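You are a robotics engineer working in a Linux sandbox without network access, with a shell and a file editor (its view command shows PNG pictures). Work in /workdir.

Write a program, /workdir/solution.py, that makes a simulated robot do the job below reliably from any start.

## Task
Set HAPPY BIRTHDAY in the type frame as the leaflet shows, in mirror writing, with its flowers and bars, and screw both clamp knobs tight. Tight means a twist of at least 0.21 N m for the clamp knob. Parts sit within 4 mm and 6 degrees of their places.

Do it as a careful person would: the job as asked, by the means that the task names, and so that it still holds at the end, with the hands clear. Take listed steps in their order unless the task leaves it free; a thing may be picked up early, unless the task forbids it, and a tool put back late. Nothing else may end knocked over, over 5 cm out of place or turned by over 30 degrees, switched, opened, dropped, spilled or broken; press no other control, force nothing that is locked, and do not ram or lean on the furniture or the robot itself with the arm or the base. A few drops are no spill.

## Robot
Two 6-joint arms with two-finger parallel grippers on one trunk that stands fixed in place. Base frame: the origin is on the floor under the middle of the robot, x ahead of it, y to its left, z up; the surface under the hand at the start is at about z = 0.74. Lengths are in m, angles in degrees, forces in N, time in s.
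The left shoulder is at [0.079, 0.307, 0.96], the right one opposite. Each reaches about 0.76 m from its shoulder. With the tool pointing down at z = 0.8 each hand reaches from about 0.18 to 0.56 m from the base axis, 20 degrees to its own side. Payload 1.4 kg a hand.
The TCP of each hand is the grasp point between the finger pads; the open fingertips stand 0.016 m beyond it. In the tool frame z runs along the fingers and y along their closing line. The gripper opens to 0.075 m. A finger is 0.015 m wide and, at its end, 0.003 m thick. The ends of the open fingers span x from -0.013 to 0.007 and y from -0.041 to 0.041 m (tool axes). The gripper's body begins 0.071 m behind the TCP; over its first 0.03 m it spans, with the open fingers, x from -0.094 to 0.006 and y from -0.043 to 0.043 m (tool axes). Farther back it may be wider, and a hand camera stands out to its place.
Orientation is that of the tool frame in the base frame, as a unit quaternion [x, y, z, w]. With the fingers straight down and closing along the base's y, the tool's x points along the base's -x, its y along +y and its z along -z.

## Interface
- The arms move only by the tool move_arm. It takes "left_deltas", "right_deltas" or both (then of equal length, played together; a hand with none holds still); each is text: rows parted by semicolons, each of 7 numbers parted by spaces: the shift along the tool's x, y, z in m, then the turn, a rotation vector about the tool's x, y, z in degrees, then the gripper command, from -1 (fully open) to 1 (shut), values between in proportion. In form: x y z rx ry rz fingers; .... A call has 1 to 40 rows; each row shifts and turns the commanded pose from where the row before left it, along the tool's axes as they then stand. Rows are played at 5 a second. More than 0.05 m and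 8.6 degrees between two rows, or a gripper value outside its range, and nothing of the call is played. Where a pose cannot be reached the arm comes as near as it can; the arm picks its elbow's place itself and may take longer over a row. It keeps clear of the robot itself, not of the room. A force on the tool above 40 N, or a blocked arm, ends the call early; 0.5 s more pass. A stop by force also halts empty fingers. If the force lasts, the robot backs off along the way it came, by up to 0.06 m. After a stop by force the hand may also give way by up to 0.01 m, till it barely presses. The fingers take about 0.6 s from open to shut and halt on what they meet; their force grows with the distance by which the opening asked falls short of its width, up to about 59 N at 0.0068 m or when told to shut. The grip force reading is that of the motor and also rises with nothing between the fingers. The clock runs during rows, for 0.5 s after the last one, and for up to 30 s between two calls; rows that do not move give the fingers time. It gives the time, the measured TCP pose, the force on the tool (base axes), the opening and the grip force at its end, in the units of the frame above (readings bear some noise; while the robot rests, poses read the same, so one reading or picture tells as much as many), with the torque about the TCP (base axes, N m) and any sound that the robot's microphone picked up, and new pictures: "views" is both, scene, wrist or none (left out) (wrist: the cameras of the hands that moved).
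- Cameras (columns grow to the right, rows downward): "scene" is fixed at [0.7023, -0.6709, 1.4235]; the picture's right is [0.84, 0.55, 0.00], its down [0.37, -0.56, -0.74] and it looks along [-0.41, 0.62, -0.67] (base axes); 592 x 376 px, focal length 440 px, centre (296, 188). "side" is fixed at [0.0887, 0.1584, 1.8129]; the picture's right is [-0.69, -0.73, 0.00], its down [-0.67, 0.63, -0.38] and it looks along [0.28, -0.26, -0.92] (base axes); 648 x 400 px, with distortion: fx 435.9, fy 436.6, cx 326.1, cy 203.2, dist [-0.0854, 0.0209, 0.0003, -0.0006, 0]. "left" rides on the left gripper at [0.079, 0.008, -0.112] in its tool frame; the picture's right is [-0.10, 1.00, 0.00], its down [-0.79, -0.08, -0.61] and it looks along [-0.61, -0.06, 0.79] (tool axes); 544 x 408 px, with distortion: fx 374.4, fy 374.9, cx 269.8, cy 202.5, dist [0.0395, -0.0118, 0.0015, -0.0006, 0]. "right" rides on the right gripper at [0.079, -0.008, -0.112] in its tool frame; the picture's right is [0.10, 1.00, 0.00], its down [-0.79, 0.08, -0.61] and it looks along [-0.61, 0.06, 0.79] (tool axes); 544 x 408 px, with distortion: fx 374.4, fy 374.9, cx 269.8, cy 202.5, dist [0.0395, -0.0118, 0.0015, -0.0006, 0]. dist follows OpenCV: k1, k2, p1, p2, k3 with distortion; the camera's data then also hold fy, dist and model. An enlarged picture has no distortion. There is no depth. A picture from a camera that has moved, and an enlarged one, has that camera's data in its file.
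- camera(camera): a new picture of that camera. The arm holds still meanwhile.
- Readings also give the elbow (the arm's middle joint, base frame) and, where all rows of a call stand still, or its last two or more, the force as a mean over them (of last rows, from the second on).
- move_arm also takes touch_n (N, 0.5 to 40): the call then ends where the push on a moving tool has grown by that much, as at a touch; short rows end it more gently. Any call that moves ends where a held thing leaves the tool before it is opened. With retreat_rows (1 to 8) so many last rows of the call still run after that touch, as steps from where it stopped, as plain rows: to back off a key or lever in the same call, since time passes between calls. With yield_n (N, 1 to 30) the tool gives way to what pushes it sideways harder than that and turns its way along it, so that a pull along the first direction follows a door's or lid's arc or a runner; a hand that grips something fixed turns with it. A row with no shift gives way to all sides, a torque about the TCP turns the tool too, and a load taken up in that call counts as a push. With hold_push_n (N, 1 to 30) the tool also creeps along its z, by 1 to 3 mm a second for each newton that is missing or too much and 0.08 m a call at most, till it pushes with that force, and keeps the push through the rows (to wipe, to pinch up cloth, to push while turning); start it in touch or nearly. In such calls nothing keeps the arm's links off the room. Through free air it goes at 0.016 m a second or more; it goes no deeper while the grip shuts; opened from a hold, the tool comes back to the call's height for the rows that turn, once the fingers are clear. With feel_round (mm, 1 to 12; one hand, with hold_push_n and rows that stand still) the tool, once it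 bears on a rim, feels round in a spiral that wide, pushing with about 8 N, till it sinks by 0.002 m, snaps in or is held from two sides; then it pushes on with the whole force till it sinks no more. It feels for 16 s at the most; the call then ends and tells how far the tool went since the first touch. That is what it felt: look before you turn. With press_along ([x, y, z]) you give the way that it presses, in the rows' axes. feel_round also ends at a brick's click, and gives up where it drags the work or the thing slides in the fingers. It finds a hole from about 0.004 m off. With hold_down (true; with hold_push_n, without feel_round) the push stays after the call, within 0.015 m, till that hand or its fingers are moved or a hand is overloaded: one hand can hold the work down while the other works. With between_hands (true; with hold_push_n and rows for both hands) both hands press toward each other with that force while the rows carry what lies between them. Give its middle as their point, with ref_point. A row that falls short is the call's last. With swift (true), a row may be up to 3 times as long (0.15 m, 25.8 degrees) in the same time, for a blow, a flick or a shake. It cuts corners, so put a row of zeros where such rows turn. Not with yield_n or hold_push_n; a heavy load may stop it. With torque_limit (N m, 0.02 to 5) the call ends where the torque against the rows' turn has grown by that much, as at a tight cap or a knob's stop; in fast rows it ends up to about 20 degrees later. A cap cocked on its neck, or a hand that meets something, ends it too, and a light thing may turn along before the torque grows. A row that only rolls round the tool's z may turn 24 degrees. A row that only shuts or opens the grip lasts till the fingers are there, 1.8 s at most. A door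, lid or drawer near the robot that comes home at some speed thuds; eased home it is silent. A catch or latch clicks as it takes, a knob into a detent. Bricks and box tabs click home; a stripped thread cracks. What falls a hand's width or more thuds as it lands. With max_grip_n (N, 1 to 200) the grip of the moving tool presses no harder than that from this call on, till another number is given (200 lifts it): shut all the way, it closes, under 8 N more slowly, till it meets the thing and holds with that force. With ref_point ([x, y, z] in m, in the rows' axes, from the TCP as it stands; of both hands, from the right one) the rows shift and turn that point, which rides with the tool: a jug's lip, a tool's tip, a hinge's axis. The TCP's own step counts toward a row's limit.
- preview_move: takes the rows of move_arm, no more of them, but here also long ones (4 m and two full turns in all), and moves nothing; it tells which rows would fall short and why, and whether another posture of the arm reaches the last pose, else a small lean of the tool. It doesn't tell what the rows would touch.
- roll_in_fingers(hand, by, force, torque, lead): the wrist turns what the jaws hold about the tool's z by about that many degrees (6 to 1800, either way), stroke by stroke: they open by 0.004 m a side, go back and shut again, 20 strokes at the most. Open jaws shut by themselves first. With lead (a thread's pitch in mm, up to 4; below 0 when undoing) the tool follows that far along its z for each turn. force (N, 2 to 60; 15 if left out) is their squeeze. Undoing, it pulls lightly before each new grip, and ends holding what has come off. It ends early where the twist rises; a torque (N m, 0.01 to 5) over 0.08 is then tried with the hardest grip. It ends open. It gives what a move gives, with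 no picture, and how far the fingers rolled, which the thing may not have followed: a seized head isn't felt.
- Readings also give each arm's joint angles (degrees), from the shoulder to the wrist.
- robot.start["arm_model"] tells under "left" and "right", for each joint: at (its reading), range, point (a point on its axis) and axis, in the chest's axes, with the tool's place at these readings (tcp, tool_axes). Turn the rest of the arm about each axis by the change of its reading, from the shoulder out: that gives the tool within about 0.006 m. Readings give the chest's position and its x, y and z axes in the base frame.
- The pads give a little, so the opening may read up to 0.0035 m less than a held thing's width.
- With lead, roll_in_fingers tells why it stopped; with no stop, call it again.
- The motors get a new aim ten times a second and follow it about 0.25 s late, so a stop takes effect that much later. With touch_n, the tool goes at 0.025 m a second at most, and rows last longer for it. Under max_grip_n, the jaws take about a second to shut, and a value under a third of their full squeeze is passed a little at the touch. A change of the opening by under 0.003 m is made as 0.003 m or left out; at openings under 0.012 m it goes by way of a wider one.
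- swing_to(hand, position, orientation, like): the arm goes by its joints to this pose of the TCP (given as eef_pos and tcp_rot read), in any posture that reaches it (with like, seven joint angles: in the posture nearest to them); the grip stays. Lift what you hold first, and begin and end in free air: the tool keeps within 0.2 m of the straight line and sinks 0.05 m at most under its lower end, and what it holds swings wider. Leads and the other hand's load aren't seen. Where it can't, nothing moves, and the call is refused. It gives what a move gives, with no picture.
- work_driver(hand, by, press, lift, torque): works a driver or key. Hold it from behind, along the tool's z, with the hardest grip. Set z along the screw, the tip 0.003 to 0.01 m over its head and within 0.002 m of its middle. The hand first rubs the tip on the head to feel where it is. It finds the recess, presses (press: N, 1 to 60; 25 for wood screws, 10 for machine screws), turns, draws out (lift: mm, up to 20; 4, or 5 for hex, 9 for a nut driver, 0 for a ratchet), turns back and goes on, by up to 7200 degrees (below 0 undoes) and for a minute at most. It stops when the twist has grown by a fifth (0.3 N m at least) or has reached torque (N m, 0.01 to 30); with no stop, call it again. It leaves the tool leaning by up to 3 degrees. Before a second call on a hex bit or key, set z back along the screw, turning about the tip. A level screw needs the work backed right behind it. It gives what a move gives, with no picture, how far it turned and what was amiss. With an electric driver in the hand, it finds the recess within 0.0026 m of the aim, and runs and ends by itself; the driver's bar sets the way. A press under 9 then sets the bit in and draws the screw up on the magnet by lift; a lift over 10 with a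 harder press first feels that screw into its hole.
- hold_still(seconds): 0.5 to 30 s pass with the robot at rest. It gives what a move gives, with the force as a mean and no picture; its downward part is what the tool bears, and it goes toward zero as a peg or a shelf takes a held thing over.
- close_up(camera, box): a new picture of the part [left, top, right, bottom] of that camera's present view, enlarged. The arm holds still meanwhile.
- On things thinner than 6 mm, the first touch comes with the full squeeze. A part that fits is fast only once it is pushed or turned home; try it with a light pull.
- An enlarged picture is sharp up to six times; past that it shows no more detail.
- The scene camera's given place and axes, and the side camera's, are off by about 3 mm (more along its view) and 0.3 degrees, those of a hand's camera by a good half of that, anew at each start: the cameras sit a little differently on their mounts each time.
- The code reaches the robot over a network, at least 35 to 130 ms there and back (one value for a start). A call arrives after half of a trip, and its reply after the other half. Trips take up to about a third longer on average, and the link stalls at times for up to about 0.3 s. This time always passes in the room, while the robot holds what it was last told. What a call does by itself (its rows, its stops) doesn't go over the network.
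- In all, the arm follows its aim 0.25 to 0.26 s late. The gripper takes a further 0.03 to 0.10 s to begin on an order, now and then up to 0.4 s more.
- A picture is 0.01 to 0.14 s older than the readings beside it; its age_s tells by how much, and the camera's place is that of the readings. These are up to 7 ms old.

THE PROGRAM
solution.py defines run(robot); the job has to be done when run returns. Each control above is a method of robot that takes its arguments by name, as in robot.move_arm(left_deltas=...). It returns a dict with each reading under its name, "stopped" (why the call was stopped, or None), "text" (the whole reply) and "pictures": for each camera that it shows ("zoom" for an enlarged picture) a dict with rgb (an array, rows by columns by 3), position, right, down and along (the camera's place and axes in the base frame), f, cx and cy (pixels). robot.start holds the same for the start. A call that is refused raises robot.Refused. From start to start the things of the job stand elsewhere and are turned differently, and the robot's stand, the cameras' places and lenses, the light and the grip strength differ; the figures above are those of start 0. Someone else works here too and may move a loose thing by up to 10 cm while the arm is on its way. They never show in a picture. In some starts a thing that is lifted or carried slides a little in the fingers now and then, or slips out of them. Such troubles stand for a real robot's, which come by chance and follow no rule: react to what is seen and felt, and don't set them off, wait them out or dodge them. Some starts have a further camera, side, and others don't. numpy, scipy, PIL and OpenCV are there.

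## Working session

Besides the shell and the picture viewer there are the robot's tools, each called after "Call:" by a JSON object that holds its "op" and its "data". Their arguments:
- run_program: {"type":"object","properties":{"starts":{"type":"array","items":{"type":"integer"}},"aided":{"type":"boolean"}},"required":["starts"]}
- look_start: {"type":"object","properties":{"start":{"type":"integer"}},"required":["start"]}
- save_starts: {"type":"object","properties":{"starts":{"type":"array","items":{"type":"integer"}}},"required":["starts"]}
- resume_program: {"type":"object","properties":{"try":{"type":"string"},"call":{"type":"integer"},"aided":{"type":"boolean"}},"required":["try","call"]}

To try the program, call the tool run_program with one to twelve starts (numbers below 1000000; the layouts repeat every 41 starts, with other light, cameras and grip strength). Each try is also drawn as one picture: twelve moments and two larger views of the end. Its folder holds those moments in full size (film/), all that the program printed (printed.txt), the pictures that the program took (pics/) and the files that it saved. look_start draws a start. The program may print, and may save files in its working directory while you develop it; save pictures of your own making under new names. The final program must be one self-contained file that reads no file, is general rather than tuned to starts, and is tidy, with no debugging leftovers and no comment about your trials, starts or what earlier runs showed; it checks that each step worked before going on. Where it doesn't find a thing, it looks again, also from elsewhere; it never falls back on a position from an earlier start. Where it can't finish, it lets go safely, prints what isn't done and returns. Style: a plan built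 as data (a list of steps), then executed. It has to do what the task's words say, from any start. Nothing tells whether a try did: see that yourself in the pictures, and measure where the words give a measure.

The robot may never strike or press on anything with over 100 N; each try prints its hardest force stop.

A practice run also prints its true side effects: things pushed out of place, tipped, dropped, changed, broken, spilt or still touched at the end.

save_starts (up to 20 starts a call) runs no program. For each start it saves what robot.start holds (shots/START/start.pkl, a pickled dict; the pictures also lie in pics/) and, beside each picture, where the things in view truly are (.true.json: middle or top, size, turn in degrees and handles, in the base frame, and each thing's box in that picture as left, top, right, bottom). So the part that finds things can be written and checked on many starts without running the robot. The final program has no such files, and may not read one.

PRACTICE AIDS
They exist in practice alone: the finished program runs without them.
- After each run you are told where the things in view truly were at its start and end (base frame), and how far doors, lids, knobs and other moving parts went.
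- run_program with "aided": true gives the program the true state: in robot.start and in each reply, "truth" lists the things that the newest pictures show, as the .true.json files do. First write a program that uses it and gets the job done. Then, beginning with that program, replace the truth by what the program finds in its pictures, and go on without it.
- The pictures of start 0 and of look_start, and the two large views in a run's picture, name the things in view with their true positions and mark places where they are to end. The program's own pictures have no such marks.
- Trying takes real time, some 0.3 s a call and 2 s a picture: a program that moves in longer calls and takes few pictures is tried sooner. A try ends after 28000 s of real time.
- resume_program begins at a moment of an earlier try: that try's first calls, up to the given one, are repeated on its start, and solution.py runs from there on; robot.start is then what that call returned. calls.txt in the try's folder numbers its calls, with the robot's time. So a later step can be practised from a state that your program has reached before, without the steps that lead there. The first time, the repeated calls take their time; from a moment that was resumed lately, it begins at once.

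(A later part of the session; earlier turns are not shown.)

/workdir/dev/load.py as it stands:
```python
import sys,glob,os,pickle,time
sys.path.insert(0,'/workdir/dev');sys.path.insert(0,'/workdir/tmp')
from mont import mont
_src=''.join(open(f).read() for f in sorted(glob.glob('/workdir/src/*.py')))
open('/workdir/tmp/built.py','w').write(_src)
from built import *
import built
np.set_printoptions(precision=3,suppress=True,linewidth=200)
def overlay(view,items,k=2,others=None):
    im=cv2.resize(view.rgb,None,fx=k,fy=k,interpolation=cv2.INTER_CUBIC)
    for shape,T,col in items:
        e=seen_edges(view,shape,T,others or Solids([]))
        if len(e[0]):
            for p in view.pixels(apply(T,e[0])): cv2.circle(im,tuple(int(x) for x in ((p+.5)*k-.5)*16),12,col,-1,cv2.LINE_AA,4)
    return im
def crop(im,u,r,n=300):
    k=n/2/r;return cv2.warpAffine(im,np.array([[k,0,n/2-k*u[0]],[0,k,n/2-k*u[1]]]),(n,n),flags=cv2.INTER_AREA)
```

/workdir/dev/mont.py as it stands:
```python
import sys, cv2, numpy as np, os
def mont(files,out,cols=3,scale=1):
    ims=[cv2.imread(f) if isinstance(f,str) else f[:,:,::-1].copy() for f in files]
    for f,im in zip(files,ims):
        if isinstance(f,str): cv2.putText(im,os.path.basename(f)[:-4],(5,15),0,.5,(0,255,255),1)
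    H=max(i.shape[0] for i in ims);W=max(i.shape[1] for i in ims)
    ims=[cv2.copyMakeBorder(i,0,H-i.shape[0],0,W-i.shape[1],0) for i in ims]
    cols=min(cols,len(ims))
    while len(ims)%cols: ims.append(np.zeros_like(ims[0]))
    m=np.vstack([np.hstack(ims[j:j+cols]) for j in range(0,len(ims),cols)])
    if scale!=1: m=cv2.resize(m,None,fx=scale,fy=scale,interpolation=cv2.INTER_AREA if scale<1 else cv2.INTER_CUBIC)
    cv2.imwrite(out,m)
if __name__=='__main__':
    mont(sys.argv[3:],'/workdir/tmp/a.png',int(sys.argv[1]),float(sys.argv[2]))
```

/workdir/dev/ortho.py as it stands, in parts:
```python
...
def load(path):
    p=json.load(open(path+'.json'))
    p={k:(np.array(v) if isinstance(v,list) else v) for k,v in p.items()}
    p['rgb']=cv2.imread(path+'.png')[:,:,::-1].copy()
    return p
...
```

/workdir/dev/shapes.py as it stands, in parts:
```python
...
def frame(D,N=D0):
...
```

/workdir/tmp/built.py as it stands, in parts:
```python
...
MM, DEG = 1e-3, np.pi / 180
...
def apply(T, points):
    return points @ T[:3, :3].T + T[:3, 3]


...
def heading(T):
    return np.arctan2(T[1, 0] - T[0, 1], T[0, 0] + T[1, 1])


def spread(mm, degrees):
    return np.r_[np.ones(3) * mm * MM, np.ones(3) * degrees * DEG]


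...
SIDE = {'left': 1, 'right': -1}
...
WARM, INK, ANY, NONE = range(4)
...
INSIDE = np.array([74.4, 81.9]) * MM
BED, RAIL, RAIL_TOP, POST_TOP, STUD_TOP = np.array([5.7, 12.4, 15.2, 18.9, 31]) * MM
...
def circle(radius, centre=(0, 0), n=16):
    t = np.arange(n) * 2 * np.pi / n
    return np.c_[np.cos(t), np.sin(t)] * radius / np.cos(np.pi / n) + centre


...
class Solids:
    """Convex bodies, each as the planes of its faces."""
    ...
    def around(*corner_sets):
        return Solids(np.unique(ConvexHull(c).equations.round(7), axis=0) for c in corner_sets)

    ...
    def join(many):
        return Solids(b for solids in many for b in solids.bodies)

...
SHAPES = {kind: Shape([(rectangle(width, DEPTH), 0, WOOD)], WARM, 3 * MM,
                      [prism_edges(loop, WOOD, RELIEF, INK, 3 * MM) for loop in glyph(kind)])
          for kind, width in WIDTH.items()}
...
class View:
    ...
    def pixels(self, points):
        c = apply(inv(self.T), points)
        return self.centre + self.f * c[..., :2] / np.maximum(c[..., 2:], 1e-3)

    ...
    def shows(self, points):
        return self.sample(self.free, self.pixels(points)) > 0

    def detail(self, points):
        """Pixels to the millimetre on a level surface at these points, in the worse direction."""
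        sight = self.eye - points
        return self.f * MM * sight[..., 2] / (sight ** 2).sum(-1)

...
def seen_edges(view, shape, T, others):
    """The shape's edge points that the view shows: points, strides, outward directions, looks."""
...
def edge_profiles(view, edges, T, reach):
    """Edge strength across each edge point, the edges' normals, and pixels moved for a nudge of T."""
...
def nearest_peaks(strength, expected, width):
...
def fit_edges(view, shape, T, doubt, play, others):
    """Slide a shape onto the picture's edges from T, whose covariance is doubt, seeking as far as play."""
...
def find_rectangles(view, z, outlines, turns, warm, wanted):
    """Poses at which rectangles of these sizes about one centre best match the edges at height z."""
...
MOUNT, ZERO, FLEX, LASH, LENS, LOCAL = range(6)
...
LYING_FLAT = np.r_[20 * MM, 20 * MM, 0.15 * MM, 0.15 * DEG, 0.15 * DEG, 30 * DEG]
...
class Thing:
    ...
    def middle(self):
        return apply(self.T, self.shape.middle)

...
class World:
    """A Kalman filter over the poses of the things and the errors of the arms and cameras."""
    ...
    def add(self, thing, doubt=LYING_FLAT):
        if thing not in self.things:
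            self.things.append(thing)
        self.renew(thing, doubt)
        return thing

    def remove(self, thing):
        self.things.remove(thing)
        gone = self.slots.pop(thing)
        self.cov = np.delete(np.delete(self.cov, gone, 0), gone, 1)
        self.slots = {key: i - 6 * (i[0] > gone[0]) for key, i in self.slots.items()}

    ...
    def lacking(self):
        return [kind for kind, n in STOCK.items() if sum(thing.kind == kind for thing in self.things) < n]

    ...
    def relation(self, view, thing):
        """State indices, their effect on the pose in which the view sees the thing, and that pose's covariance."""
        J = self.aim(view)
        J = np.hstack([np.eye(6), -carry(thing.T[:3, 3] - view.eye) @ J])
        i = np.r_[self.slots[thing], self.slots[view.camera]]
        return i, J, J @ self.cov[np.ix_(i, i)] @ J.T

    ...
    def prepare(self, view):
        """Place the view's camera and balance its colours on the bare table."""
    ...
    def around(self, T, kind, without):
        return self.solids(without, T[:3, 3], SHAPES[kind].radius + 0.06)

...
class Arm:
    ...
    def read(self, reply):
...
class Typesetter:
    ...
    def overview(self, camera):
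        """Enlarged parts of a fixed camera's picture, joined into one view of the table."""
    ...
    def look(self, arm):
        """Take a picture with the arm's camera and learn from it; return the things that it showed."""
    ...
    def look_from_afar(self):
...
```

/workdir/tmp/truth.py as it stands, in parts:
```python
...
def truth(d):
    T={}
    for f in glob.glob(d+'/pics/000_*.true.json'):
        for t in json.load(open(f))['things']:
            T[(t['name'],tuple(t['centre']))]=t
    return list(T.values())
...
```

Call:
{"op": "run_program", "data": {"starts": [2,4,10,17]}}

```text
start 2: the program ran to its end; ended at 96 s after 58 calls; force stops 0; side effects: none; picture: runs/010_start2/film.png
truly, at the start (base frame, m): flower type block middle [0.442, -0.133, 0.752], turned 43.0 degrees; letter h type block middle [0.306, -0.03, 0.752], turned 94.0 degrees; letter a type block middle [0.305, 0.177, 0.752], turned -176.0 degrees; letter p type block middle [0.302, 0.118, 0.752], turned -26.0 degrees; letter p type block middle [0.589, -0.068, 0.752], turned -1.0 degrees; letter y type block middle [0.348, 0.092, 0.752], turned -79.0 degrees; flower type block middle [0.409, 0.383, 0.752], turned -73.0 degrees; letter b type block middle [0.372, 0.248, 0.752], turned 170.0 degrees; letter i type block middle [0.401, -0.061, 0.752], turned 24.0 degrees; letter r type block middle [0.249, 0.159, 0.752], turned 177.0 degrees; letter t type block middle [0.281, 0.03, 0.752], turned 114.0 degrees; letter h type block middle [0.412, 0.319, 0.752], turned 165.0 degrees; letter d type block middle [0.52, -0.169, 0.752], turned 163.0 degrees; letter a type block middle [0.608, 0.39, 0.752], turned -56.0 degrees; letter y type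 block middle [0.506, -0.091, 0.752], turned -24.0 degrees; spacing bar middle [0.516, 0.451, 0.747], turned -175.0 degrees
truly, at the end (base frame, m): flower type block middle [0.442, -0.133, 0.752], turned 43.0 degrees; letter h type block middle [0.306, -0.03, 0.752], turned 94.0 degrees; letter a type block middle [0.305, 0.177, 0.752], turned -176.0 degrees; letter p type block middle [0.302, 0.118, 0.752], turned -26.0 degrees; letter p type block middle [0.589, -0.068, 0.752], turned -1.0 degrees; letter y type block middle [0.348, 0.092, 0.752], turned -79.0 degrees; flower type block middle [0.409, 0.383, 0.752], turned -73.0 degrees; letter b type block middle [0.372, 0.248, 0.752], turned 170.0 degrees; letter i type block middle [0.401, -0.061, 0.752], turned 24.0 degrees; letter r type block middle [0.249, 0.159, 0.752], turned 177.0 degrees; letter t type block middle [0.281, 0.03, 0.752], turned 114.0 degrees; letter h type block middle [0.412, 0.319, 0.752], turned 165.0 degrees; letter d type block middle [0.52, -0.169, 0.752], turned 163.0 degrees; letter a type block middle [0.608, 0.39, 0.752], turned -56.0 degrees; letter y type block middle [0.506, -0.091, 0.752], turned -24.0 degrees; spacing bar middle [0.516, 0.451, 0.747], turned -175.0 degrees
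[] 27 [0.4656271  0.10048785] 75 s

start 4: the program ran to its end; ended at 78 s after 56 calls; force stops 0; side effects: none; picture: runs/010_start4/film.png
truly, at the start (base frame, m): flower type block middle [0.441, -0.021, 0.752], turned -163.0 degrees; letter h type block middle [0.463, -0.363, 0.752], turned -78.0 degrees; letter a type block middle [0.545, 0.4, 0.752], turned 53.0 degrees; letter p type block middle [0.427, 0.145, 0.752], turned -14.0 degrees; letter p type block middle [0.44, -0.45, 0.752], turned 70.0 degrees; letter y type block middle [0.706, -0.012, 0.752], turned -177.0 degrees; flower type block middle [0.565, 0.324, 0.752], turned -157.0 degrees; letter b type block middle [0.545, 0.179, 0.752], turned -103.0 degrees; letter i type block middle [0.397, -0.064, 0.752], turned 169.0 degrees; letter r type block middle [0.708, 0.068, 0.752], turned -163.0 degrees; letter t type block middle [0.433, -0.28, 0.752], turned 61.0 degrees; letter h type block middle [0.383, 0.377, 0.752], turned 40.0 degrees; letter d type block middle [0.49, -0.294, 0.752], turned -20.0 degrees; letter a type block middle [0.412, 0.215, 0.752], turned 134.0 degrees; letter y type block middle [0.427, -0.142, 0.752], turned 80.0 degrees; spacing bar middle [0.632, 0.201, 0.747], turned -94.0 degrees
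truly, at the end (base frame, m): flower type block middle [0.441, -0.021, 0.752], turned -163.0 degrees; letter h type block middle [0.463, -0.363, 0.752], turned -78.0 degrees; letter a type block middle [0.545, 0.4, 0.752], turned 53.0 degrees; letter p type block middle [0.427, 0.145, 0.752], turned -14.0 degrees; letter p type block middle [0.44, -0.45, 0.752], turned 70.0 degrees; letter y type block middle [0.706, -0.012, 0.752], turned -177.0 degrees; flower type block middle [0.565, 0.324, 0.752], turned -157.0 degrees; letter b type block middle [0.545, 0.179, 0.752], turned -103.0 degrees; letter i type block middle [0.397, -0.064, 0.752], turned 169.0 degrees; letter r type block middle [0.708, 0.068, 0.752], turned -163.0 degrees; letter t type block middle [0.433, -0.28, 0.752], turned 61.0 degrees; letter h type block middle [0.383, 0.377, 0.752], turned 40.0 degrees; letter d type block middle [0.49, -0.294, 0.752], turned -20.0 degrees; letter a type block middle [0.412, 0.215, 0.752], turned 134.0 degrees; letter y type block middle [0.427, -0.142, 0.752], turned 80.0 degrees; spacing bar middle [0.632, 0.201, 0.747], turned -94.0 degrees
[] 30 [ 0.56609334 -0.03916442] 64 s

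start 10: the program ran to its end; ended at 72 s after 58 calls; force stops 0; side effects: none; picture: runs/010_start10/film.png
truly, at the start (base frame, m): flower type block middle [0.381, -0.015, 0.752], turned -29.0 degrees; letter h type block middle [0.531, -0.376, 0.752], turned -72.0 degrees; letter a type block middle [0.582, 0.427, 0.752], turned 142.0 degrees; letter p type block middle [0.457, 0.213, 0.752], turned -172.0 degrees; letter p type block middle [0.433, -0.324, 0.752], turned 164.0 degrees; letter y type block middle [0.649, 0.389, 0.752], turned 166.0 degrees; flower type block middle [0.404, 0.066, 0.752], turned -125.0 degrees; letter b type block middle [0.486, 0.398, 0.752], turned 119.0 degrees; letter i type block middle [0.454, -0.111, 0.752], turned 42.0 degrees; letter r type block middle [0.719, -0.014, 0.752], turned 161.0 degrees; letter t type block middle [0.515, -0.23, 0.752], turned 161.0 degrees; letter h type block middle [0.534, 0.234, 0.752], turned -175.0 degrees; letter d type block middle [0.464, -0.395, 0.752], turned 122.0 degrees; letter a type block middle [0.452, 0.344, 0.752], turned -94.0 degrees; letter y type block middle [0.446, -0.266, 0.752], turned -114.0 degrees; spacing bar middle [0.614, 0.22, 0.747], turned -82.0 degrees
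truly, at the end (base frame, m): flower type block middle [0.381, -0.015, 0.752], turned -29.0 degrees; letter h type block middle [0.531, -0.376, 0.752], turned -72.0 degrees; letter a type block middle [0.582, 0.427, 0.752], turned 142.0 degrees; letter p type block middle [0.457, 0.213, 0.752], turned -172.0 degrees; letter p type block middle [0.433, -0.324, 0.752], turned 164.0 degrees; letter y type block middle [0.649, 0.389, 0.752], turned 166.0 degrees; flower type block middle [0.404, 0.066, 0.752], turned -125.0 degrees; letter b type block middle [0.486, 0.398, 0.752], turned 119.0 degrees; letter i type block middle [0.454, -0.111, 0.752], turned 42.0 degrees; letter r type block middle [0.719, -0.014, 0.752], turned 161.0 degrees; letter t type block middle [0.515, -0.23, 0.752], turned 161.0 degrees; letter h type block middle [0.534, 0.234, 0.752], turned -175.0 degrees; letter d type block middle [0.464, -0.395, 0.752], turned 122.0 degrees; letter a type block middle [0.452, 0.344, 0.752], turned -94.0 degrees; letter y type block middle [0.446, -0.266, 0.752], turned -114.0 degrees; spacing bar middle [0.614, 0.22, 0.747], turned -82.0 degrees
['*'] 24 [ 0.57362282 -0.0011386 ] 61 s

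start 17: the program ran to its end; ended at 92 s after 61 calls; force stops 0; side effects: none; picture: runs/010_start17/film.png
truly, at the start (base frame, m): flower type block middle [0.497, -0.182, 0.752], turned 149.0 degrees; letter h type block middle [0.66, -0.229, 0.752], turned -159.0 degrees; letter a type block middle [0.413, 0.241, 0.752], turned -21.0 degrees; letter p type block middle [0.349, 0.002, 0.752], turned 69.0 degrees; letter p type block middle [0.351, -0.194, 0.752], turned 50.0 degrees; letter y type block middle [0.327, 0.374, 0.752], turned -117.0 degrees; flower type block middle [0.333, 0.202, 0.752], turned -38.0 degrees; letter b type block middle [0.394, 0.071, 0.752], turned 145.0 degrees; letter i type block middle [0.484, -0.318, 0.752], turned -171.0 degrees; letter r type block middle [0.659, 0.121, 0.752], turned -16.0 degrees; letter t type block middle [0.415, -0.246, 0.752], turned -118.0 degrees; letter h type block middle [0.574, 0.219, 0.752], turned -110.0 degrees; letter d type block middle [0.656, -0.093, 0.752], turned -34.0 degrees; letter a type block middle [0.364, 0.307, 0.752], turned 86.0 degrees; letter y type block middle [0.439, -0.148, 0.752], turned -165.0 degrees; spacing bar middle [0.481, 0.461, 0.747], turned 65.0 degrees
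truly, at the end (base frame, m): flower type block middle [0.497, -0.182, 0.752], turned 149.0 degrees; letter h type block middle [0.66, -0.229, 0.752], turned -159.0 degrees; letter a type block middle [0.413, 0.241, 0.752], turned -21.0 degrees; letter p type block middle [0.349, 0.002, 0.752], turned 69.0 degrees; letter p type block middle [0.351, -0.194, 0.752], turned 50.0 degrees; letter y type block middle [0.327, 0.374, 0.752], turned -117.0 degrees; flower type block middle [0.333, 0.202, 0.752], turned -38.0 degrees; letter b type block middle [0.394, 0.071, 0.752], turned 145.0 degrees; letter i type block middle [0.484, -0.318, 0.752], turned -171.0 degrees; letter r type block middle [0.659, 0.121, 0.752], turned -16.0 degrees; letter t type block middle [0.415, -0.246, 0.752], turned -118.0 degrees; letter h type block middle [0.574, 0.219, 0.752], turned -110.0 degrees; letter d type block middle [0.656, -0.093, 0.752], turned -34.0 degrees; letter a type block middle [0.364, 0.307, 0.752], turned 86.0 degrees; letter y type block middle [0.439, -0.148, 0.752], turned -165.0 degrees; spacing bar middle [0.481, 0.461, 0.747], turned 65.0 degrees
['P'] 25 [0.50748148 0.05246123] 74 s
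```

```bash
cd /workdir; cat > dev/replay.py <<'E'
from load import *
from truth import truth
def read_log(d):
    f=open(d+'/log.pkl','rb');start=pickle.load(f);calls=[]
    while True:
        try: calls.append(pickle.load(f))
        except Exception: break
    return start,calls
class Fake:
    class Refused(Exception): pass
    def __init__(s,d):
        s.start,s.calls=read_log(d);s.k=0
    def next(s,name):
        n,kw,r=s.calls[s.k];assert n==name,(n,name,s.k);s.k+=1;return r
    def close_up(s,**kw): return s.next('close_up')
    def camera(s,**kw): return s.next('camera')
def survey_replay(d,hook=None,upto=None):
    """feed the logged readings and pictures to a new job"""
    rb=Fake(d);job=Typesetter(rb);afar=False
    while rb.k<(upto or len(rb.calls)):
        n,kw,r=rb.calls[rb.k]
        if n=='close_up' and not afar:
            job.look_from_afar();afar=True
            if hook: hook(job,'afar',None)
        elif n=='camera' and kw['camera'] in SIDE:
            seen=job.look(job.arms[kw['camera']])
            if hook: hook(job,kw['camera'],seen)
        else:
            rb.k+=1
            for h,a in job.arms.items():
                if h+'_deltas' in kw or kw.get('hand')==h: a.read(r)
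    return job
def compare(things,k):
    T=truth('shots/%d'%(k%41));out=[];left=list(things)
    for t in T:
        n=t['name'];kind='*' if 'flower' in n else 'bar' if 'spacing' in n else n.split()[1].upper() if 'letter' in n else n
        c=[x for x in left if x.kind==kind and np.linalg.norm(x.T[:2,3]-t['centre'][:2])<.02]
        if not c: out.append('MISS %s %s'%(kind,t['centre'][:2]));continue
        left.remove(c[0]);e=(c[0].T[:2,3]-t['centre'][:2])/MM
        a=(heading(c[0].T)/DEG-t['yaw']+90*(kind!='bar')*0)
        out.append('%s(%.0f,%.0f|%.0f)'%(kind,*e,(a+45)%90-45))
    return ' '.join(out)+'\n   rest: '+' '.join('%s(%.3f,%.3f,d%.1f)'%(x.kind,*x.T[:2,3],x.detail) for x in left)
E
cat > tmp/t1.py <<'E'
import sys;sys.path.insert(0,'dev')
from replay import *
for k in (2,4,10,17):
    th,err=pickle.load(open(f'runs/010_start{k}/world.pkl','rb'))
    print(k,compare([Thing(*t) for t in th],k))
    for h in SIDE: print(h,(err[h][MOUNT]/spread(1,1)).round(1),(err[h][1:4]/DEG).round(2).tolist(),(err[h][LENS]/spread(1,1)).round(1))
E
python3 tmp/t1.py
```

```text
2 *(-1,1|-0) H(-1,1|-0) A(-1,1|-0) P(-2,1|0) P(-1,0|-0) Y(-2,1|-1) *(-2,1|-0) B(-1,-0|-0) I(-2,1|-0) R(-1,1|-0) T(-2,1|-0) H(-1,0|-0) D(-1,1|0) A(-1,0|0) Y(-2,1|0) bar(-1,1|-0)
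   rest: frame(0.466,0.100,d0.0) E(0.460,0.404,d1.6) S(0.461,0.278,d1.3) N(0.335,-0.077,d1.2) knob(0.619,0.167,d1.2) clamp(0.517,-0.260,d0.6) clamp(0.182,0.277,d1.0) bar(0.533,0.322,d1.2) P(0.272,0.023,d1.1) knob(0.393,-0.192,d1.2) clamp(0.595,-0.240,d1.3)
left [-1.6 -2.  -2.4  0.6 -0.6 -0.1] [[-0.04, -0.39, -0.26, 0.43, -0.21, -2.97], [0.0, 0.03, 0.01, 0.14, -0.01, -0.0], [0.11, 0.05, 0.06, 0.12, 0.15, 0.04]] [ 1.6 -2.6 -0.3  0.   0.2  0.1]
right [ 1.4  2.9 -0.4 -0.9 -0.2 -0.3] [[0.41, -0.22, 0.15, 0.64, -0.21, -3.68], [0.0, -0.03, 0.01, 0.35, 0.03, -0.0], [0.17, 0.07, 0.04, 0.07, 0.11, 0.09]] [ 0.9 -0.9 -0.5  0.  -0.  -0. ]
4 *(-1,-3|0) H(-1,-4|-0) A(-1,-1|-0) P(-1,-2|0) P(-1,-3|0) Y(-1,-2|-1) *(-1,-0|-1) B(-0,-1|-0) I(-2,8|1) R(-1,-2|-0) T(-2,-4|-0) H(-1,-1|0) D(-1,-4|-0) A(-1,-1|-1) Y(-2,-3|-0) bar(-1,-1|-0)
   rest: frame(0.566,-0.039,d0.0) E(0.560,0.252,d1.4) S(0.561,0.126,d1.1) N(0.435,-0.231,d1.2) bar(0.681,0.194,d1.2) knob(0.776,-0.333,d1.0) clamp(0.283,0.105,d0.9) clamp(0.299,0.353,d0.6) clamp(0.264,0.159,d0.9) clamp(0.620,-0.412,d1.3) clamp(0.249,-0.046,d1.1) clamp(0.307,-0.299,d1.6) knob(0.505,-0.215,d1.2) E(0.836,-0.404,d0.5)
left [-0.7 -1.8  0.2  0.  -1.7 -0.1] [[0.43, 2.45, -1.18, 1.19, 1.63, 0.42], [0.0, 0.0, -0.01, 0.41, 0.14, -0.0], [0.13, 0.07, -0.01, 0.07, 0.13, 0.05]] [ 1.  -0.1 -0.1  0.2  0.1  0. ]
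right [ 4.1  1.  -0.8  0.8 -0.  -0.1] [[0.09, 3.69, -3.46, 4.54, 1.78, 1.73], [0.0, -0.08, -0.06, 0.31, 0.36, -0.0], [0.24, 0.13, -0.03, 0.2, 0.08, 0.03]] [ 0.4 -1.6 -2.1 -0.2 -0.1  0.1]
10 *(7,-0|-0) H(6,-1|-0) A(8,-1|0) P(7,-1|-0) P(6,-1|0) Y(9,-2|0) MISS * [0.404, 0.066] B(7,-1|-0) I(6,-1|-1) R(7,-2|0) T(6,-1|0) H(7,-1|0) D(6,-1|-0) A(7,-1|-0) Y(6,-1|0) bar(8,-1|-0)
   rest: frame(0.574,-0.001,d0.0) S(0.569,0.176,d1.2) E(0.569,0.302,d1.4) N(0.442,-0.179,d1.3) bar(0.777,0.287,d1.4) clamp(0.337,0.405,d1.4) clamp(0.145,0.032,d0.7) knob(0.687,-0.355,d1.3) knob(0.497,-0.179,d1.3)
left [-8.6 -2.6 -1.8 -0.  -0.6 -0.1] [[0.22, -0.45, 0.18, -3.86, 0.83, -3.29], [0.0, 0.06, 0.02, 0.11, 0.09, -0.0], [0.16, 0.01, 0.03, 0.07, 0.11, 0.09]] [-0.2  1.9 -1.7 -0.2  0.3 -0. ]
right [-3.1 -1.6 -2.4 -0.2 -1.  -0.3] [[-0.66, 0.09, 0.18, -2.29, -2.54, -1.16], [0.0, 0.04, 0.01, 0.03, 0.17, -0.0], [0.18, 0.05, 0.06, 0.07, 0.12, 0.06]] [ 0.2  0.7 -0.7 -0.1 -0.1 -0. ]
17 *(-7,1|-0) H(-6,2|0) A(-9,3|-0) P(-9,2|-0) MISS P [0.351, -0.194] Y(-10,3|-0) *(-10,3|-0) B(-9,3|0) I(-8,1|1) R(-8,4|0) T(-7,1|-1) H(-9,4|-0) D(-6,-2|8) A(-10,4|-0) Y(-8,1|0) bar(-11,5|1)
   rest: frame(0.507,0.052,d0.0) S(0.503,0.231,d1.1) E(0.501,0.357,d1.1) N(0.377,-0.126,d1.3) knob(0.783,-0.227,d1.6) knob(0.464,-0.389,d1.7) clamp(0.564,-0.180,d1.5) bar(0.592,0.434,d0.7) E(0.772,-0.367,d0.4) I(0.345,-0.191,d1.2)
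left [ 2.1 -0.7 -2.3  0.3 -0.8  0.1] [[-0.46, 0.77, -0.02, 3.1, -0.28, -1.4], [0.0, -0.01, 0.02, 0.36, 0.01, -0.01], [0.19, 0.07, 0.02, 0.09, 0.11, 0.01]] [ 3.8 -1.2 -0.8  0.1 -0.1  0. ]
right [ 0.6 -0.7 -0.6 -0.4 -0.4  0.1] [[0.13, 0.3, 0.11, 1.71, 0.06, 0.17], [0.0, 0.04, 0.01, 0.04, 0.07, -0.0], [0.19, 0.08, 0.04, 0.09, 0.1, 0.06]] [ 1.6 -1.7  0.6  0.2 -0.   0.1]
```

```bash
cd /workdir; cat > tmp/t2.py <<'E'
import sys;sys.path.insert(0,'dev')
from replay import *
d=sys.argv[1];k=int(d.split('start')[1])
ims=[];V=[]
orig=World.observe
def obs(self,view):
    t0=time.time();seen=orig(self,view)
    kk=2 if view.camera in SIDE else 1
    im=overlay(view,[(t.shape,t.T,(0,255,0) if t in seen else (255,0,0)) for t in self.things],kk)
    for t in self.things:
        p=view.pixels(t.middle[None])[0]*kk
        if abs(p).max()<5000: cv2.putText(im,t.kind,(int(p[0])+15,int(p[1])-15),0,.7,(0,0,255),2)
    cv2.imwrite('tmp/v%02d.png'%len(V),im[...,::-1]);V.append(view)
    print(len(V)-1,view.camera,'%.1fs'%(time.time()-t0),''.join(sorted(t.kind if len(t.kind)==1 else ' '+t.kind[:2] for t in seen)),'| n',len(self.things),self.lacking(),self.frame.T[:2,3])
    return seen
World.observe=obs
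job=survey_replay(d)
print(compare(job.world.things,k))
E
python3 tmp/t2.py runs/010_start17
```

```text
0 side 2.4s  cl fr kn kn**AABDEHHINPPRSTYY | n 22 ['bar'] [0.51  0.051]
1 left 0.4s  baE | n 23 ['bar'] [0.508 0.051]
2 left 0.4s  ba ba | n 24 [] [0.508 0.05 ]
3 left 0.1s  baEH | n 24 [] [0.506 0.05 ]
4 left 0.2s  ba*AAHSY | n 24 [] [0.506 0.051]
5 left 0.1s  frBNP | n 24 [] [0.507 0.052]
6 left 0.2s  cl frDHHR | n 24 [] [0.508 0.052]
7 left 0.1s  fr | n 24 [] [0.508 0.052]
8 right 0.2s  cl kn*HIT | n 24 [] [0.508 0.052]
9 right 0.2s  cl kn knEH | n 25 [] [0.508 0.052]
10 right 0.1s  clDH | n 25 [] [0.507 0.052]
11 right 0.2s  cl fr*INTY | n 25 ['P'] [0.507 0.052]
12 right 0.1s  frABP | n 25 ['P'] [0.507 0.053]
13 right 0.2s  cl frHRS | n 25 ['P'] [0.507 0.052]
14 right 0.1s  frB | n 25 ['P'] [0.507 0.052]
*(-8,1|-0) H(-6,2|0) A(-10,3|-0) P(-9,2|-0) MISS P [0.351, -0.194] Y(-11,3|-0) *(-10,3|-0) B(-9,2|0) I(-8,1|1) R(-8,4|0) T(-8,1|-0) H(-9,3|-0) D(-6,-2|8) A(-10,4|-0) Y(-8,1|0) bar(-11,5|1)
   rest: frame(0.507,0.052,d0.0) S(0.503,0.231,d1.1) E(0.501,0.357,d1.1) N(0.377,-0.126,d1.3) knob(0.783,-0.227,d1.6) knob(0.464,-0.389,d1.7) clamp(0.564,-0.180,d1.5) bar(0.592,0.434,d0.7) E(0.772,-0.367,d0.4) I(0.345,-0.191,d1.2)
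```

```bash
cd /workdir; python3 dev/mont.py 2 0.7 tmp/v08.png tmp/v09.png tmp/v10.png tmp/v11.png; python3 -c "
import cv2;im=cv2.imread('tmp/v00.png');print(im.shape);cv2.imwrite('tmp/b.png',cv2.resize(im,None,fx=.6,fy=.6,interpolation=cv2.INTER_AREA))"
```

```text
(1488, 2410, 3)
```

View /workdir/tmp/a.png

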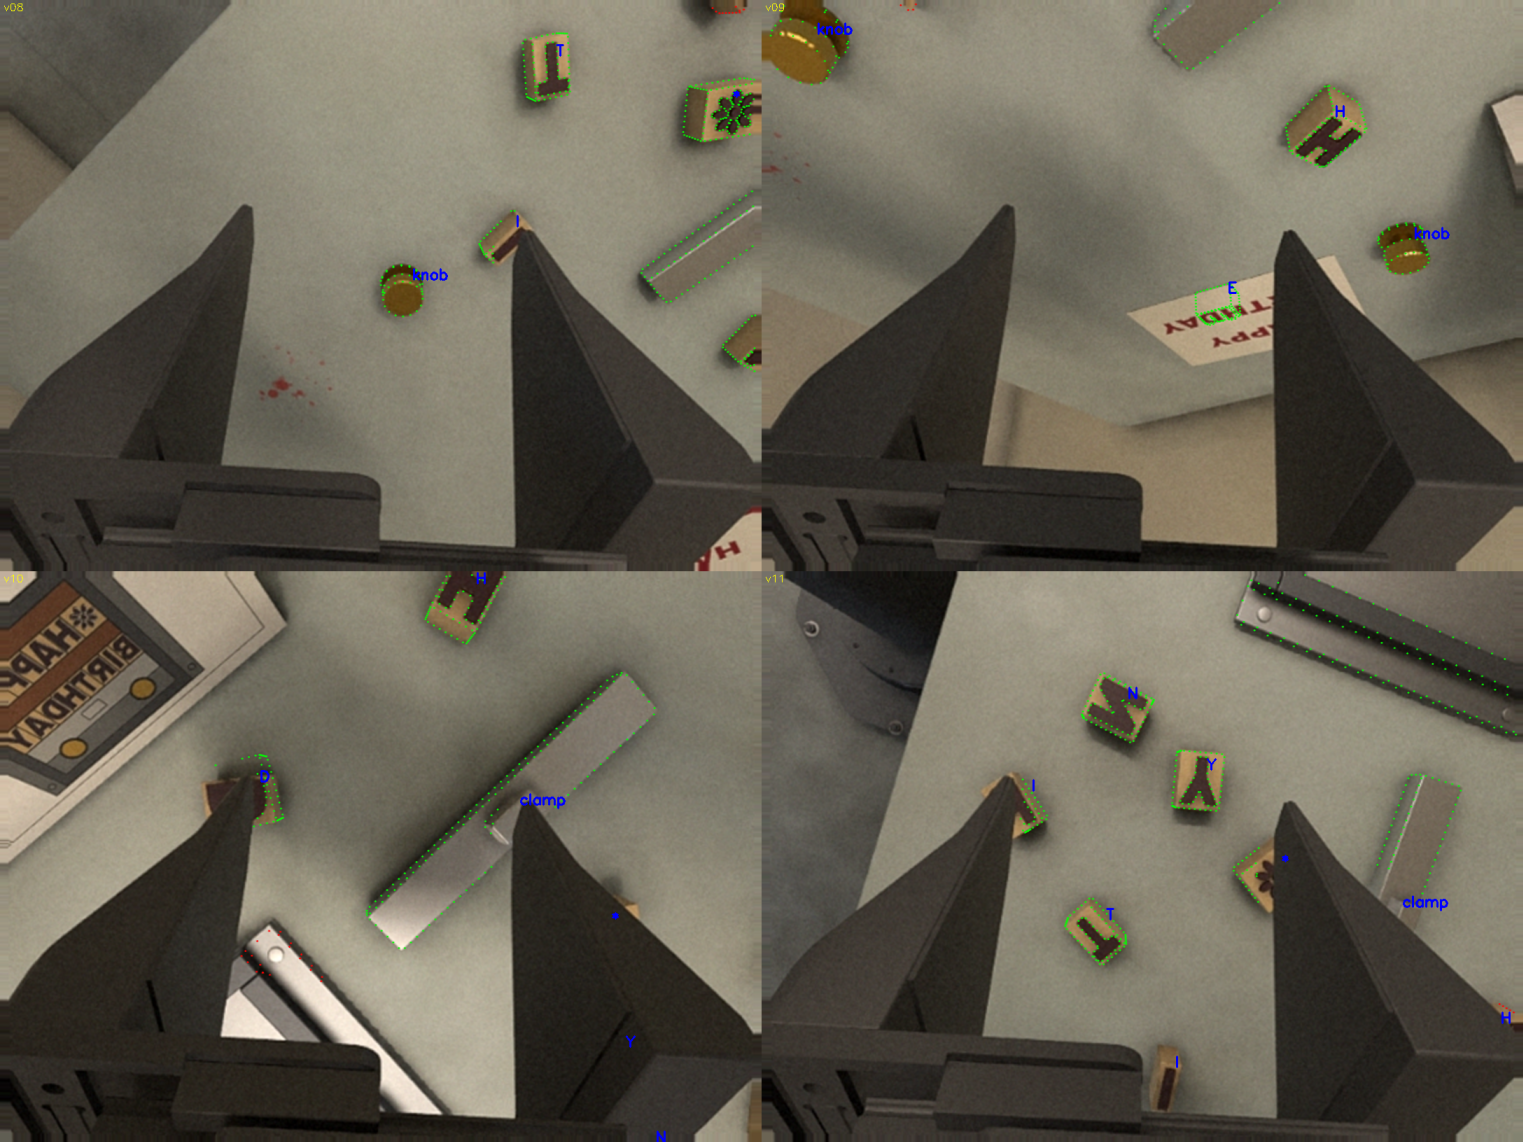

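View /workdir/tmp/b.png

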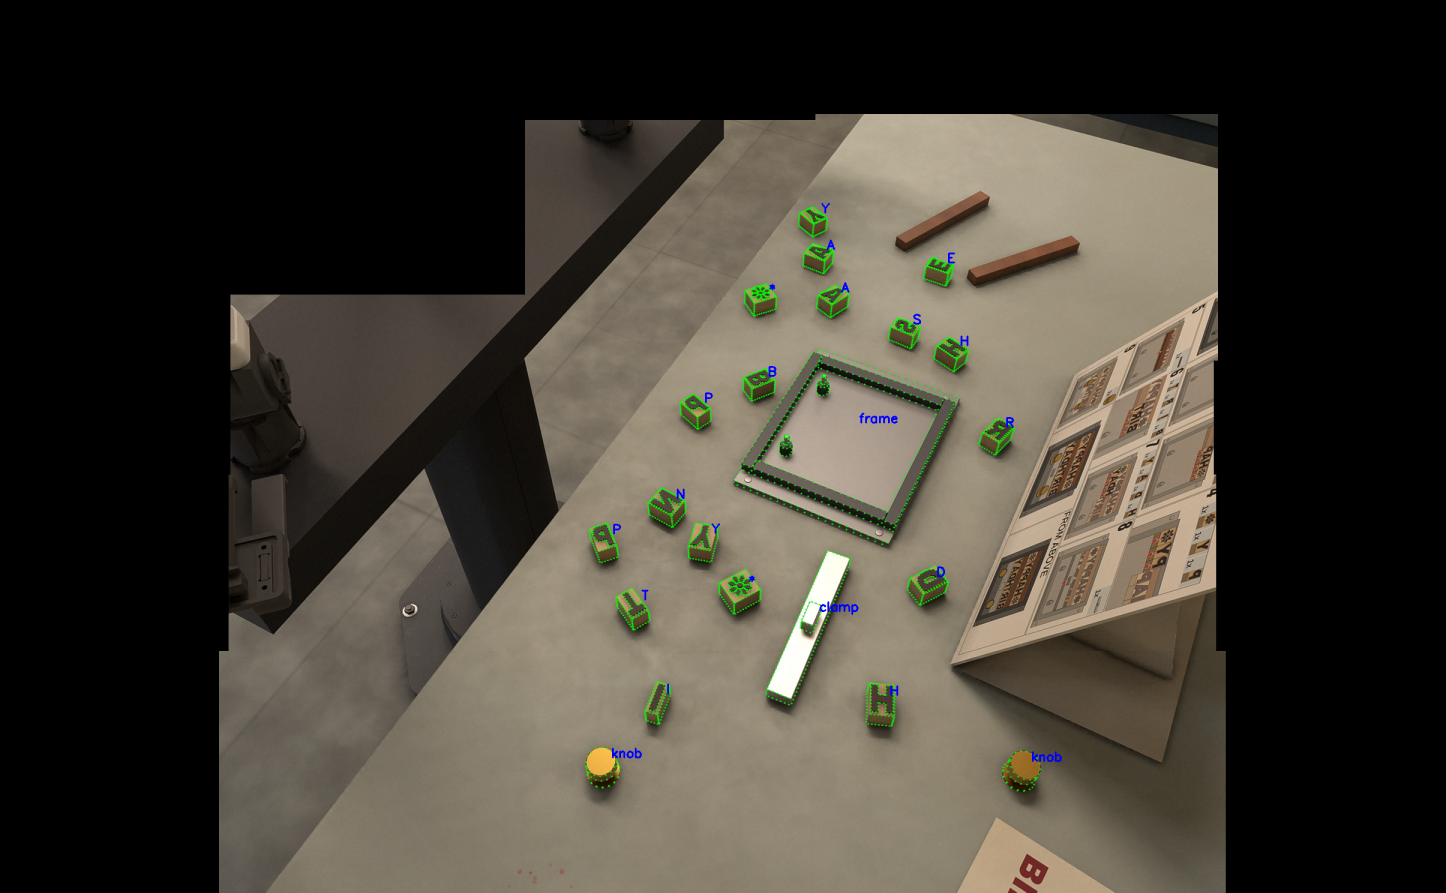

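```bash
cd /workdir; cat > tmp/t3.py <<'E'
import sys;sys.path.insert(0,'dev')
from replay import *
import built
rows=[]
def run(d):
    k=int(d.split('start')[1]);T=truth('shots/%d'%(k%41))
    tr=[('*' if 'flower' in t['name'] else 'bar' if 'spacing' in t['name'] else t['name'].split()[1].upper(),np.array(t['centre'][:2])) for t in T]
    og=World.take_guess
    def tg(self,view,options,seen,only_known):
        if not only_known:
          rivals=[t for t in self.things if t is not self.frame and np.linalg.norm(t.T[:2, 3] - options[0][2][:2,3]) < 0.018]
          for n,(score,kind,T0) in enumerate(options[:2]):
            if score<.4: continue
            probe = self.add(Thing(kind, T0), np.r_[1.5 * MM, 1.5 * MM, LYING_FLAT[2:5], 4 * DEG]);S = self.relation(view, probe)[2];self.remove(probe)
            fit=fit_edges(view, SHAPES[kind], T0, S + np.diag(spread(0.5, 0.5) ** 2), 4 * MM, self.around(T0, kind, rivals))
            if fit is None: continue
            e=seen_edges(view,SHAPES[kind],fit.T,self.around(T0, kind, rivals))
            if len(e[0])<5: continue
            st,_,J=edge_profiles(view,e,fit.T,4);f,trs=nearest_peaks(st,np.zeros(len(J)),1.2);good=(trs>.2)&(abs(f)<1.2)
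            top=apply(fit.T,SHAPES[kind].edges[:,:3]);vis=view.shows(top).mean()
            near=[kk for kk,c in tr if np.linalg.norm(c-fit.T[:2,3])<.02]
            rows.append((k,view.camera,n,kind,near[0] if near else '?',float(view.detail(T0[:3,3])),score,fit.share,good[e[3]==INK].mean() if (e[3]==INK).any() else 0,good[e[3]!=INK].mean(),vis,fit.count,*fit.T[:2,3]))
        return og(self,view,options,seen,only_known)
    World.take_guess=tg;survey_replay(d);World.take_guess=og
for d in sys.argv[1:]: run(d)
pickle.dump(rows,open('tmp/rows.pkl','wb'))
E
python3 tmp/t3.py runs/009_start0 runs/010_start{2,4,10,17}
cat > tmp/t4.py <<'E'
import pickle,numpy as np,cv2
rows=pickle.load(open('tmp/rows.pkl','rb'))
im=np.full((420,1290,3),255,np.uint8)
for r in rows:
    k,cam,n,kind,tk,det,score,share,ink,warm,vis,cnt,x,y=r
    if kind in('bar','clamp','knob'):
        if kind!='knob' or share<.6: print(k,cam,kind,tk,'d%.1f sh%.2f vis%.2f n%d (%.2f %.2f)'%(det,share,vis,cnt,x,y))
        continue
    if tk=='?' and kind in 'SEN' and n==0 and score>.6: col=(255,160,0)
    else: col=(0,160,0) if kind==tk else (0,0,255) if n==0 else (200,0,200)
    for j,(a,b) in enumerate(((score,ink),(warm,ink),(det/2.5,score))):
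        cv2.circle(im,(int(10+j*430+a*400),int(410-b*400)),3,col,-1 if vis>.95 else 1)
for j in range(3):
  for v in np.arange(0,1.01,.2): cv2.line(im,(int(10+j*430+v*400),10),(int(10+j*430+v*400),410),(200,200,200));cv2.line(im,(10+j*430,int(410-v*400)),(410+j*430,int(410-v*400)),(200,200,200))
cv2.imwrite('tmp/a.png',im)
E
python3 tmp/t4.py | awk '{printf "%s | ", $0; if(NR%3==0) print ""}'
```

```text
0 side bar bar d1.6 sh0.92 vis1.00 n88 (0.22 0.15) | 0 side bar ? d1.4 sh1.00 vis1.00 n136 (0.45 0.27) | 0 side clamp ? d1.2 sh0.70 vis1.00 n115 (0.38 -0.39) | 
0 side clamp ? d1.0 sh0.25 vis1.00 n46 (0.30 -0.60) | 0 left knob ? d1.2 sh0.07 vis0.62 n1 (0.26 -0.07) | 0 left knob ? d1.2 sh0.21 vis0.66 n4 (0.26 -0.07) | 
0 left knob ? d0.9 sh0.29 vis0.66 n5 (0.26 -0.06) | 0 right knob ? d1.0 sh0.32 vis0.95 n10 (0.47 0.04) | 0 right knob ? d1.0 sh0.34 vis0.94 n11 (0.47 0.04) | 
0 right knob ? d1.0 sh0.39 vis0.94 n12 (0.47 0.04) | 0 right knob ? d1.2 sh0.43 vis0.89 n18 (0.48 0.04) | 0 right knob ? d1.2 sh0.10 vis0.60 n3 (0.48 0.04) | 
0 right knob ? d1.2 sh0.34 vis0.83 n14 (0.48 0.04) | 2 side knob ? d0.7 sh0.40 vis1.00 n20 (0.40 -0.17) | 2 side bar ? d1.5 sh0.66 vis1.00 n66 (0.53 0.32) | 
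2 side bar bar d1.7 sh0.99 vis1.00 n143 (0.51 0.45) | 2 side clamp ? d0.6 sh0.46 vis1.00 n82 (0.52 -0.26) | 2 side clamp ? d1.0 sh0.65 vis1.00 n86 (0.18 0.28) | 
2 left bar ? d1.2 sh1.00 vis1.00 n96 (0.53 0.32) | 2 left knob ? d0.7 sh0.34 vis0.66 n12 (0.61 0.16) | 2 right clamp ? d1.3 sh0.13 vis0.98 n16 (0.54 -0.31) | 
2 right clamp ? d1.3 sh0.45 vis0.73 n42 (0.61 -0.24) | 2 right clamp ? d1.0 sh0.11 vis0.95 n17 (0.74 -0.37) | 2 right clamp ? d1.3 sh0.12 vis1.00 n15 (0.52 -0.26) | 
2 right clamp ? d1.2 sh0.10 vis1.00 n13 (0.65 -0.28) | 2 right knob ? d0.9 sh0.31 vis0.74 n9 (0.40 -0.19) | 2 right knob ? d0.5 sh0.44 vis1.00 n22 (0.60 0.16) | 
2 right clamp ? d0.4 sh0.39 vis1.00 n58 (0.65 0.13) | 2 right clamp ? d0.6 sh0.21 vis0.96 n24 (0.54 0.21) | 4 scene knob ? d0.6 sh0.31 vis1.00 n16 (0.78 -0.32) | 
4 scene knob ? d0.7 sh0.32 vis1.00 n16 (0.51 -0.20) | 4 scene bar ? d1.2 sh0.98 vis1.00 n108 (0.69 0.19) | 4 scene bar bar d1.2 sh0.98 vis1.00 n98 (0.64 0.20) | 
4 scene clamp ? d1.5 sh0.44 vis1.00 n82 (0.33 0.38) | 4 scene clamp ? d1.3 sh0.39 vis1.00 n52 (0.19 0.37) | 4 side knob ? d1.3 sh0.43 vis1.00 n21 (0.50 -0.22) | 
4 side clamp ? d0.9 sh0.63 vis1.00 n84 (0.29 0.11) | 4 side clamp ? d0.6 sh0.56 vis1.00 n75 (0.30 0.35) | 4 side clamp ? d0.9 sh0.68 vis1.00 n90 (0.27 0.16) | 
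4 side clamp ? d1.3 sh0.88 vis1.00 n159 (0.62 -0.41) | 4 side clamp ? d1.1 sh0.50 vis1.00 n61 (0.25 -0.05) | 4 side clamp ? d1.6 sh0.50 vis1.00 n86 (0.31 -0.30) | 
4 right knob ? d0.6 sh0.49 vis1.00 n24 (0.76 -0.33) | 4 right knob ? d1.2 sh0.44 vis1.00 n18 (0.51 -0.21) | 10 scene knob ? d0.6 sh0.33 vis1.00 n17 (0.68 -0.34) | 
10 scene knob ? d0.7 sh0.41 vis1.00 n20 (0.49 -0.16) | 10 scene bar bar d1.2 sh0.97 vis1.00 n139 (0.61 0.22) | 10 scene bar ? d1.4 sh0.90 vis0.68 n90 (0.77 0.28) | 
10 scene clamp ? d1.4 sh0.58 vis1.00 n104 (0.33 0.40) | 10 scene clamp ? d0.7 sh0.67 vis1.00 n89 (0.14 0.03) | 10 left knob ? d0.5 sh0.51 vis1.00 n24 (0.49 -0.17) | 
10 left knob ? d0.5 sh0.30 vis0.51 n7 (0.49 -0.16) | 10 right knob ? d0.6 sh0.35 vis1.00 n17 (0.68 -0.35) | 10 right knob ? d0.8 sh0.29 vis1.00 n14 (0.50 -0.19) | 
17 side bar ? d0.8 sh0.33 vis1.00 n48 (0.60 0.41) | 17 side clamp ? d1.5 sh0.89 vis1.00 n119 (0.57 -0.18) | 17 left bar bar d1.1 sh0.77 vis1.00 n105 (0.47 0.46) | 
17 left bar ? d0.7 sh0.96 vis1.00 n96 (0.59 0.43) | 17 left knob ? d0.3 sh0.31 vis0.80 n12 (0.76 -0.21) | 17 right knob ? d0.6 sh0.47 vis1.00 n23 (0.77 -0.22) | 
```

View /workdir/tmp/a.png

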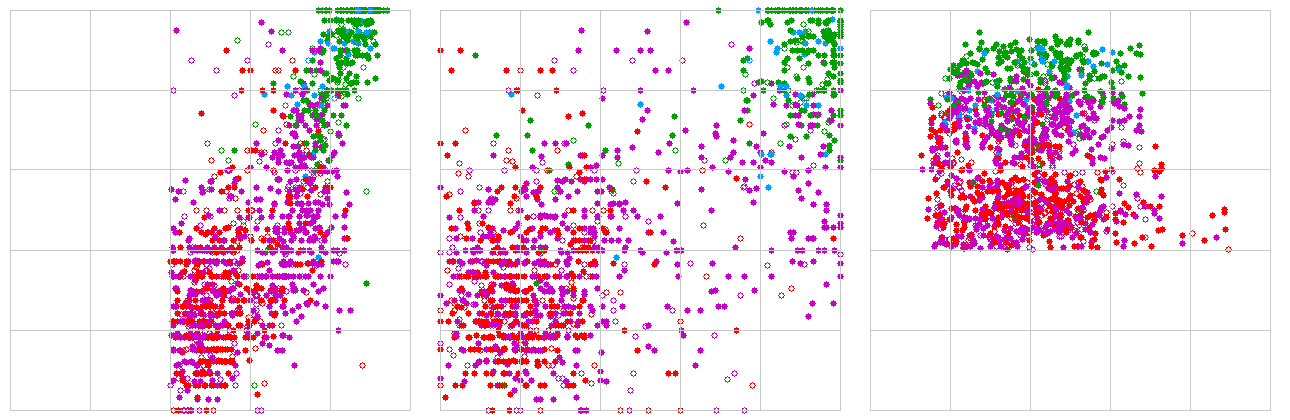

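```bash
cd /workdir; cat > tmp/t5.py <<'E'
import sys;sys.path.insert(0,'dev')
from replay import *
ims=[]
for k in (17,2,10):
    rb=Fake('runs/010_start%d'%k);job=Typesetter(rb)
    while rb.calls[rb.k][0]!='close_up': rb.k+=1
    print(job.cameras)
    view=job.overview(job.cameras[0]);job.world.prepare(view)
    outlines=[2 * INSIDE, 2 * (INSIDE + RAIL)];it=[]
    for T in find_rectangles(view, RAIL_TOP, outlines, np.arange(-15, 16, 2.5) * DEG, False, lambda p: abs(p[:, 1]) < 0.4)[:3]:
        fit = fit_edges(view, SHAPES['frame'], T, np.diag(spread(4, 1) ** 2), 4 * MM, Solids([]))
        print(k,T[:2,3],fit and (fit.share,fit.count),view.detail(T[:3,3]))
        if fit: it.append((SHAPES['frame'],fit.T,(0,255,0)))
    im=overlay(view,it[:1],1);cv2.imwrite('tmp/v%d.png'%k,cv2.resize(im[...,::-1],(1000,635),interpolation=cv2.INTER_AREA))
E
python3 tmp/t5.py; python3 dev/mont.py 2 0.75 tmp/v17.png tmp/v2.png tmp/v10.png
```

```text
['scene', 'side']
17 [ 0.798 -0.085] (np.float64(0.42430703624733473), np.int64(199)) 0.8435901986398017
17 [ 0.767 -0.092] (np.float64(0.37393162393162394), np.int64(175)) 0.877454821221663
17 [ 0.402 -0.286] (np.float64(0.45), np.int64(180)) 1.5379093294395816
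['scene', 'side']
2 [0.785 0.139] (np.float64(0.3361884368308351), np.int64(157)) 0.7965168106318622
2 [0.78 0.12] (np.float64(0.3254310344827586), np.int64(151)) 0.785650881170961
2 [0.801 0.009] (np.float64(0.31263383297644537), np.int64(146)) 0.6884080789773833
['scene', 'side']
10 [0.57  0.001] (np.float64(0.9046454767726161), np.int64(370)) 0.8897524005736848
10 [0.552 0.211] (np.float64(0.22321428571428573), np.int64(100)) 1.2185015129434482
10 [0.422 0.011] (np.float64(0.3169164882226981), np.int64(148)) 0.8571335995256865
```

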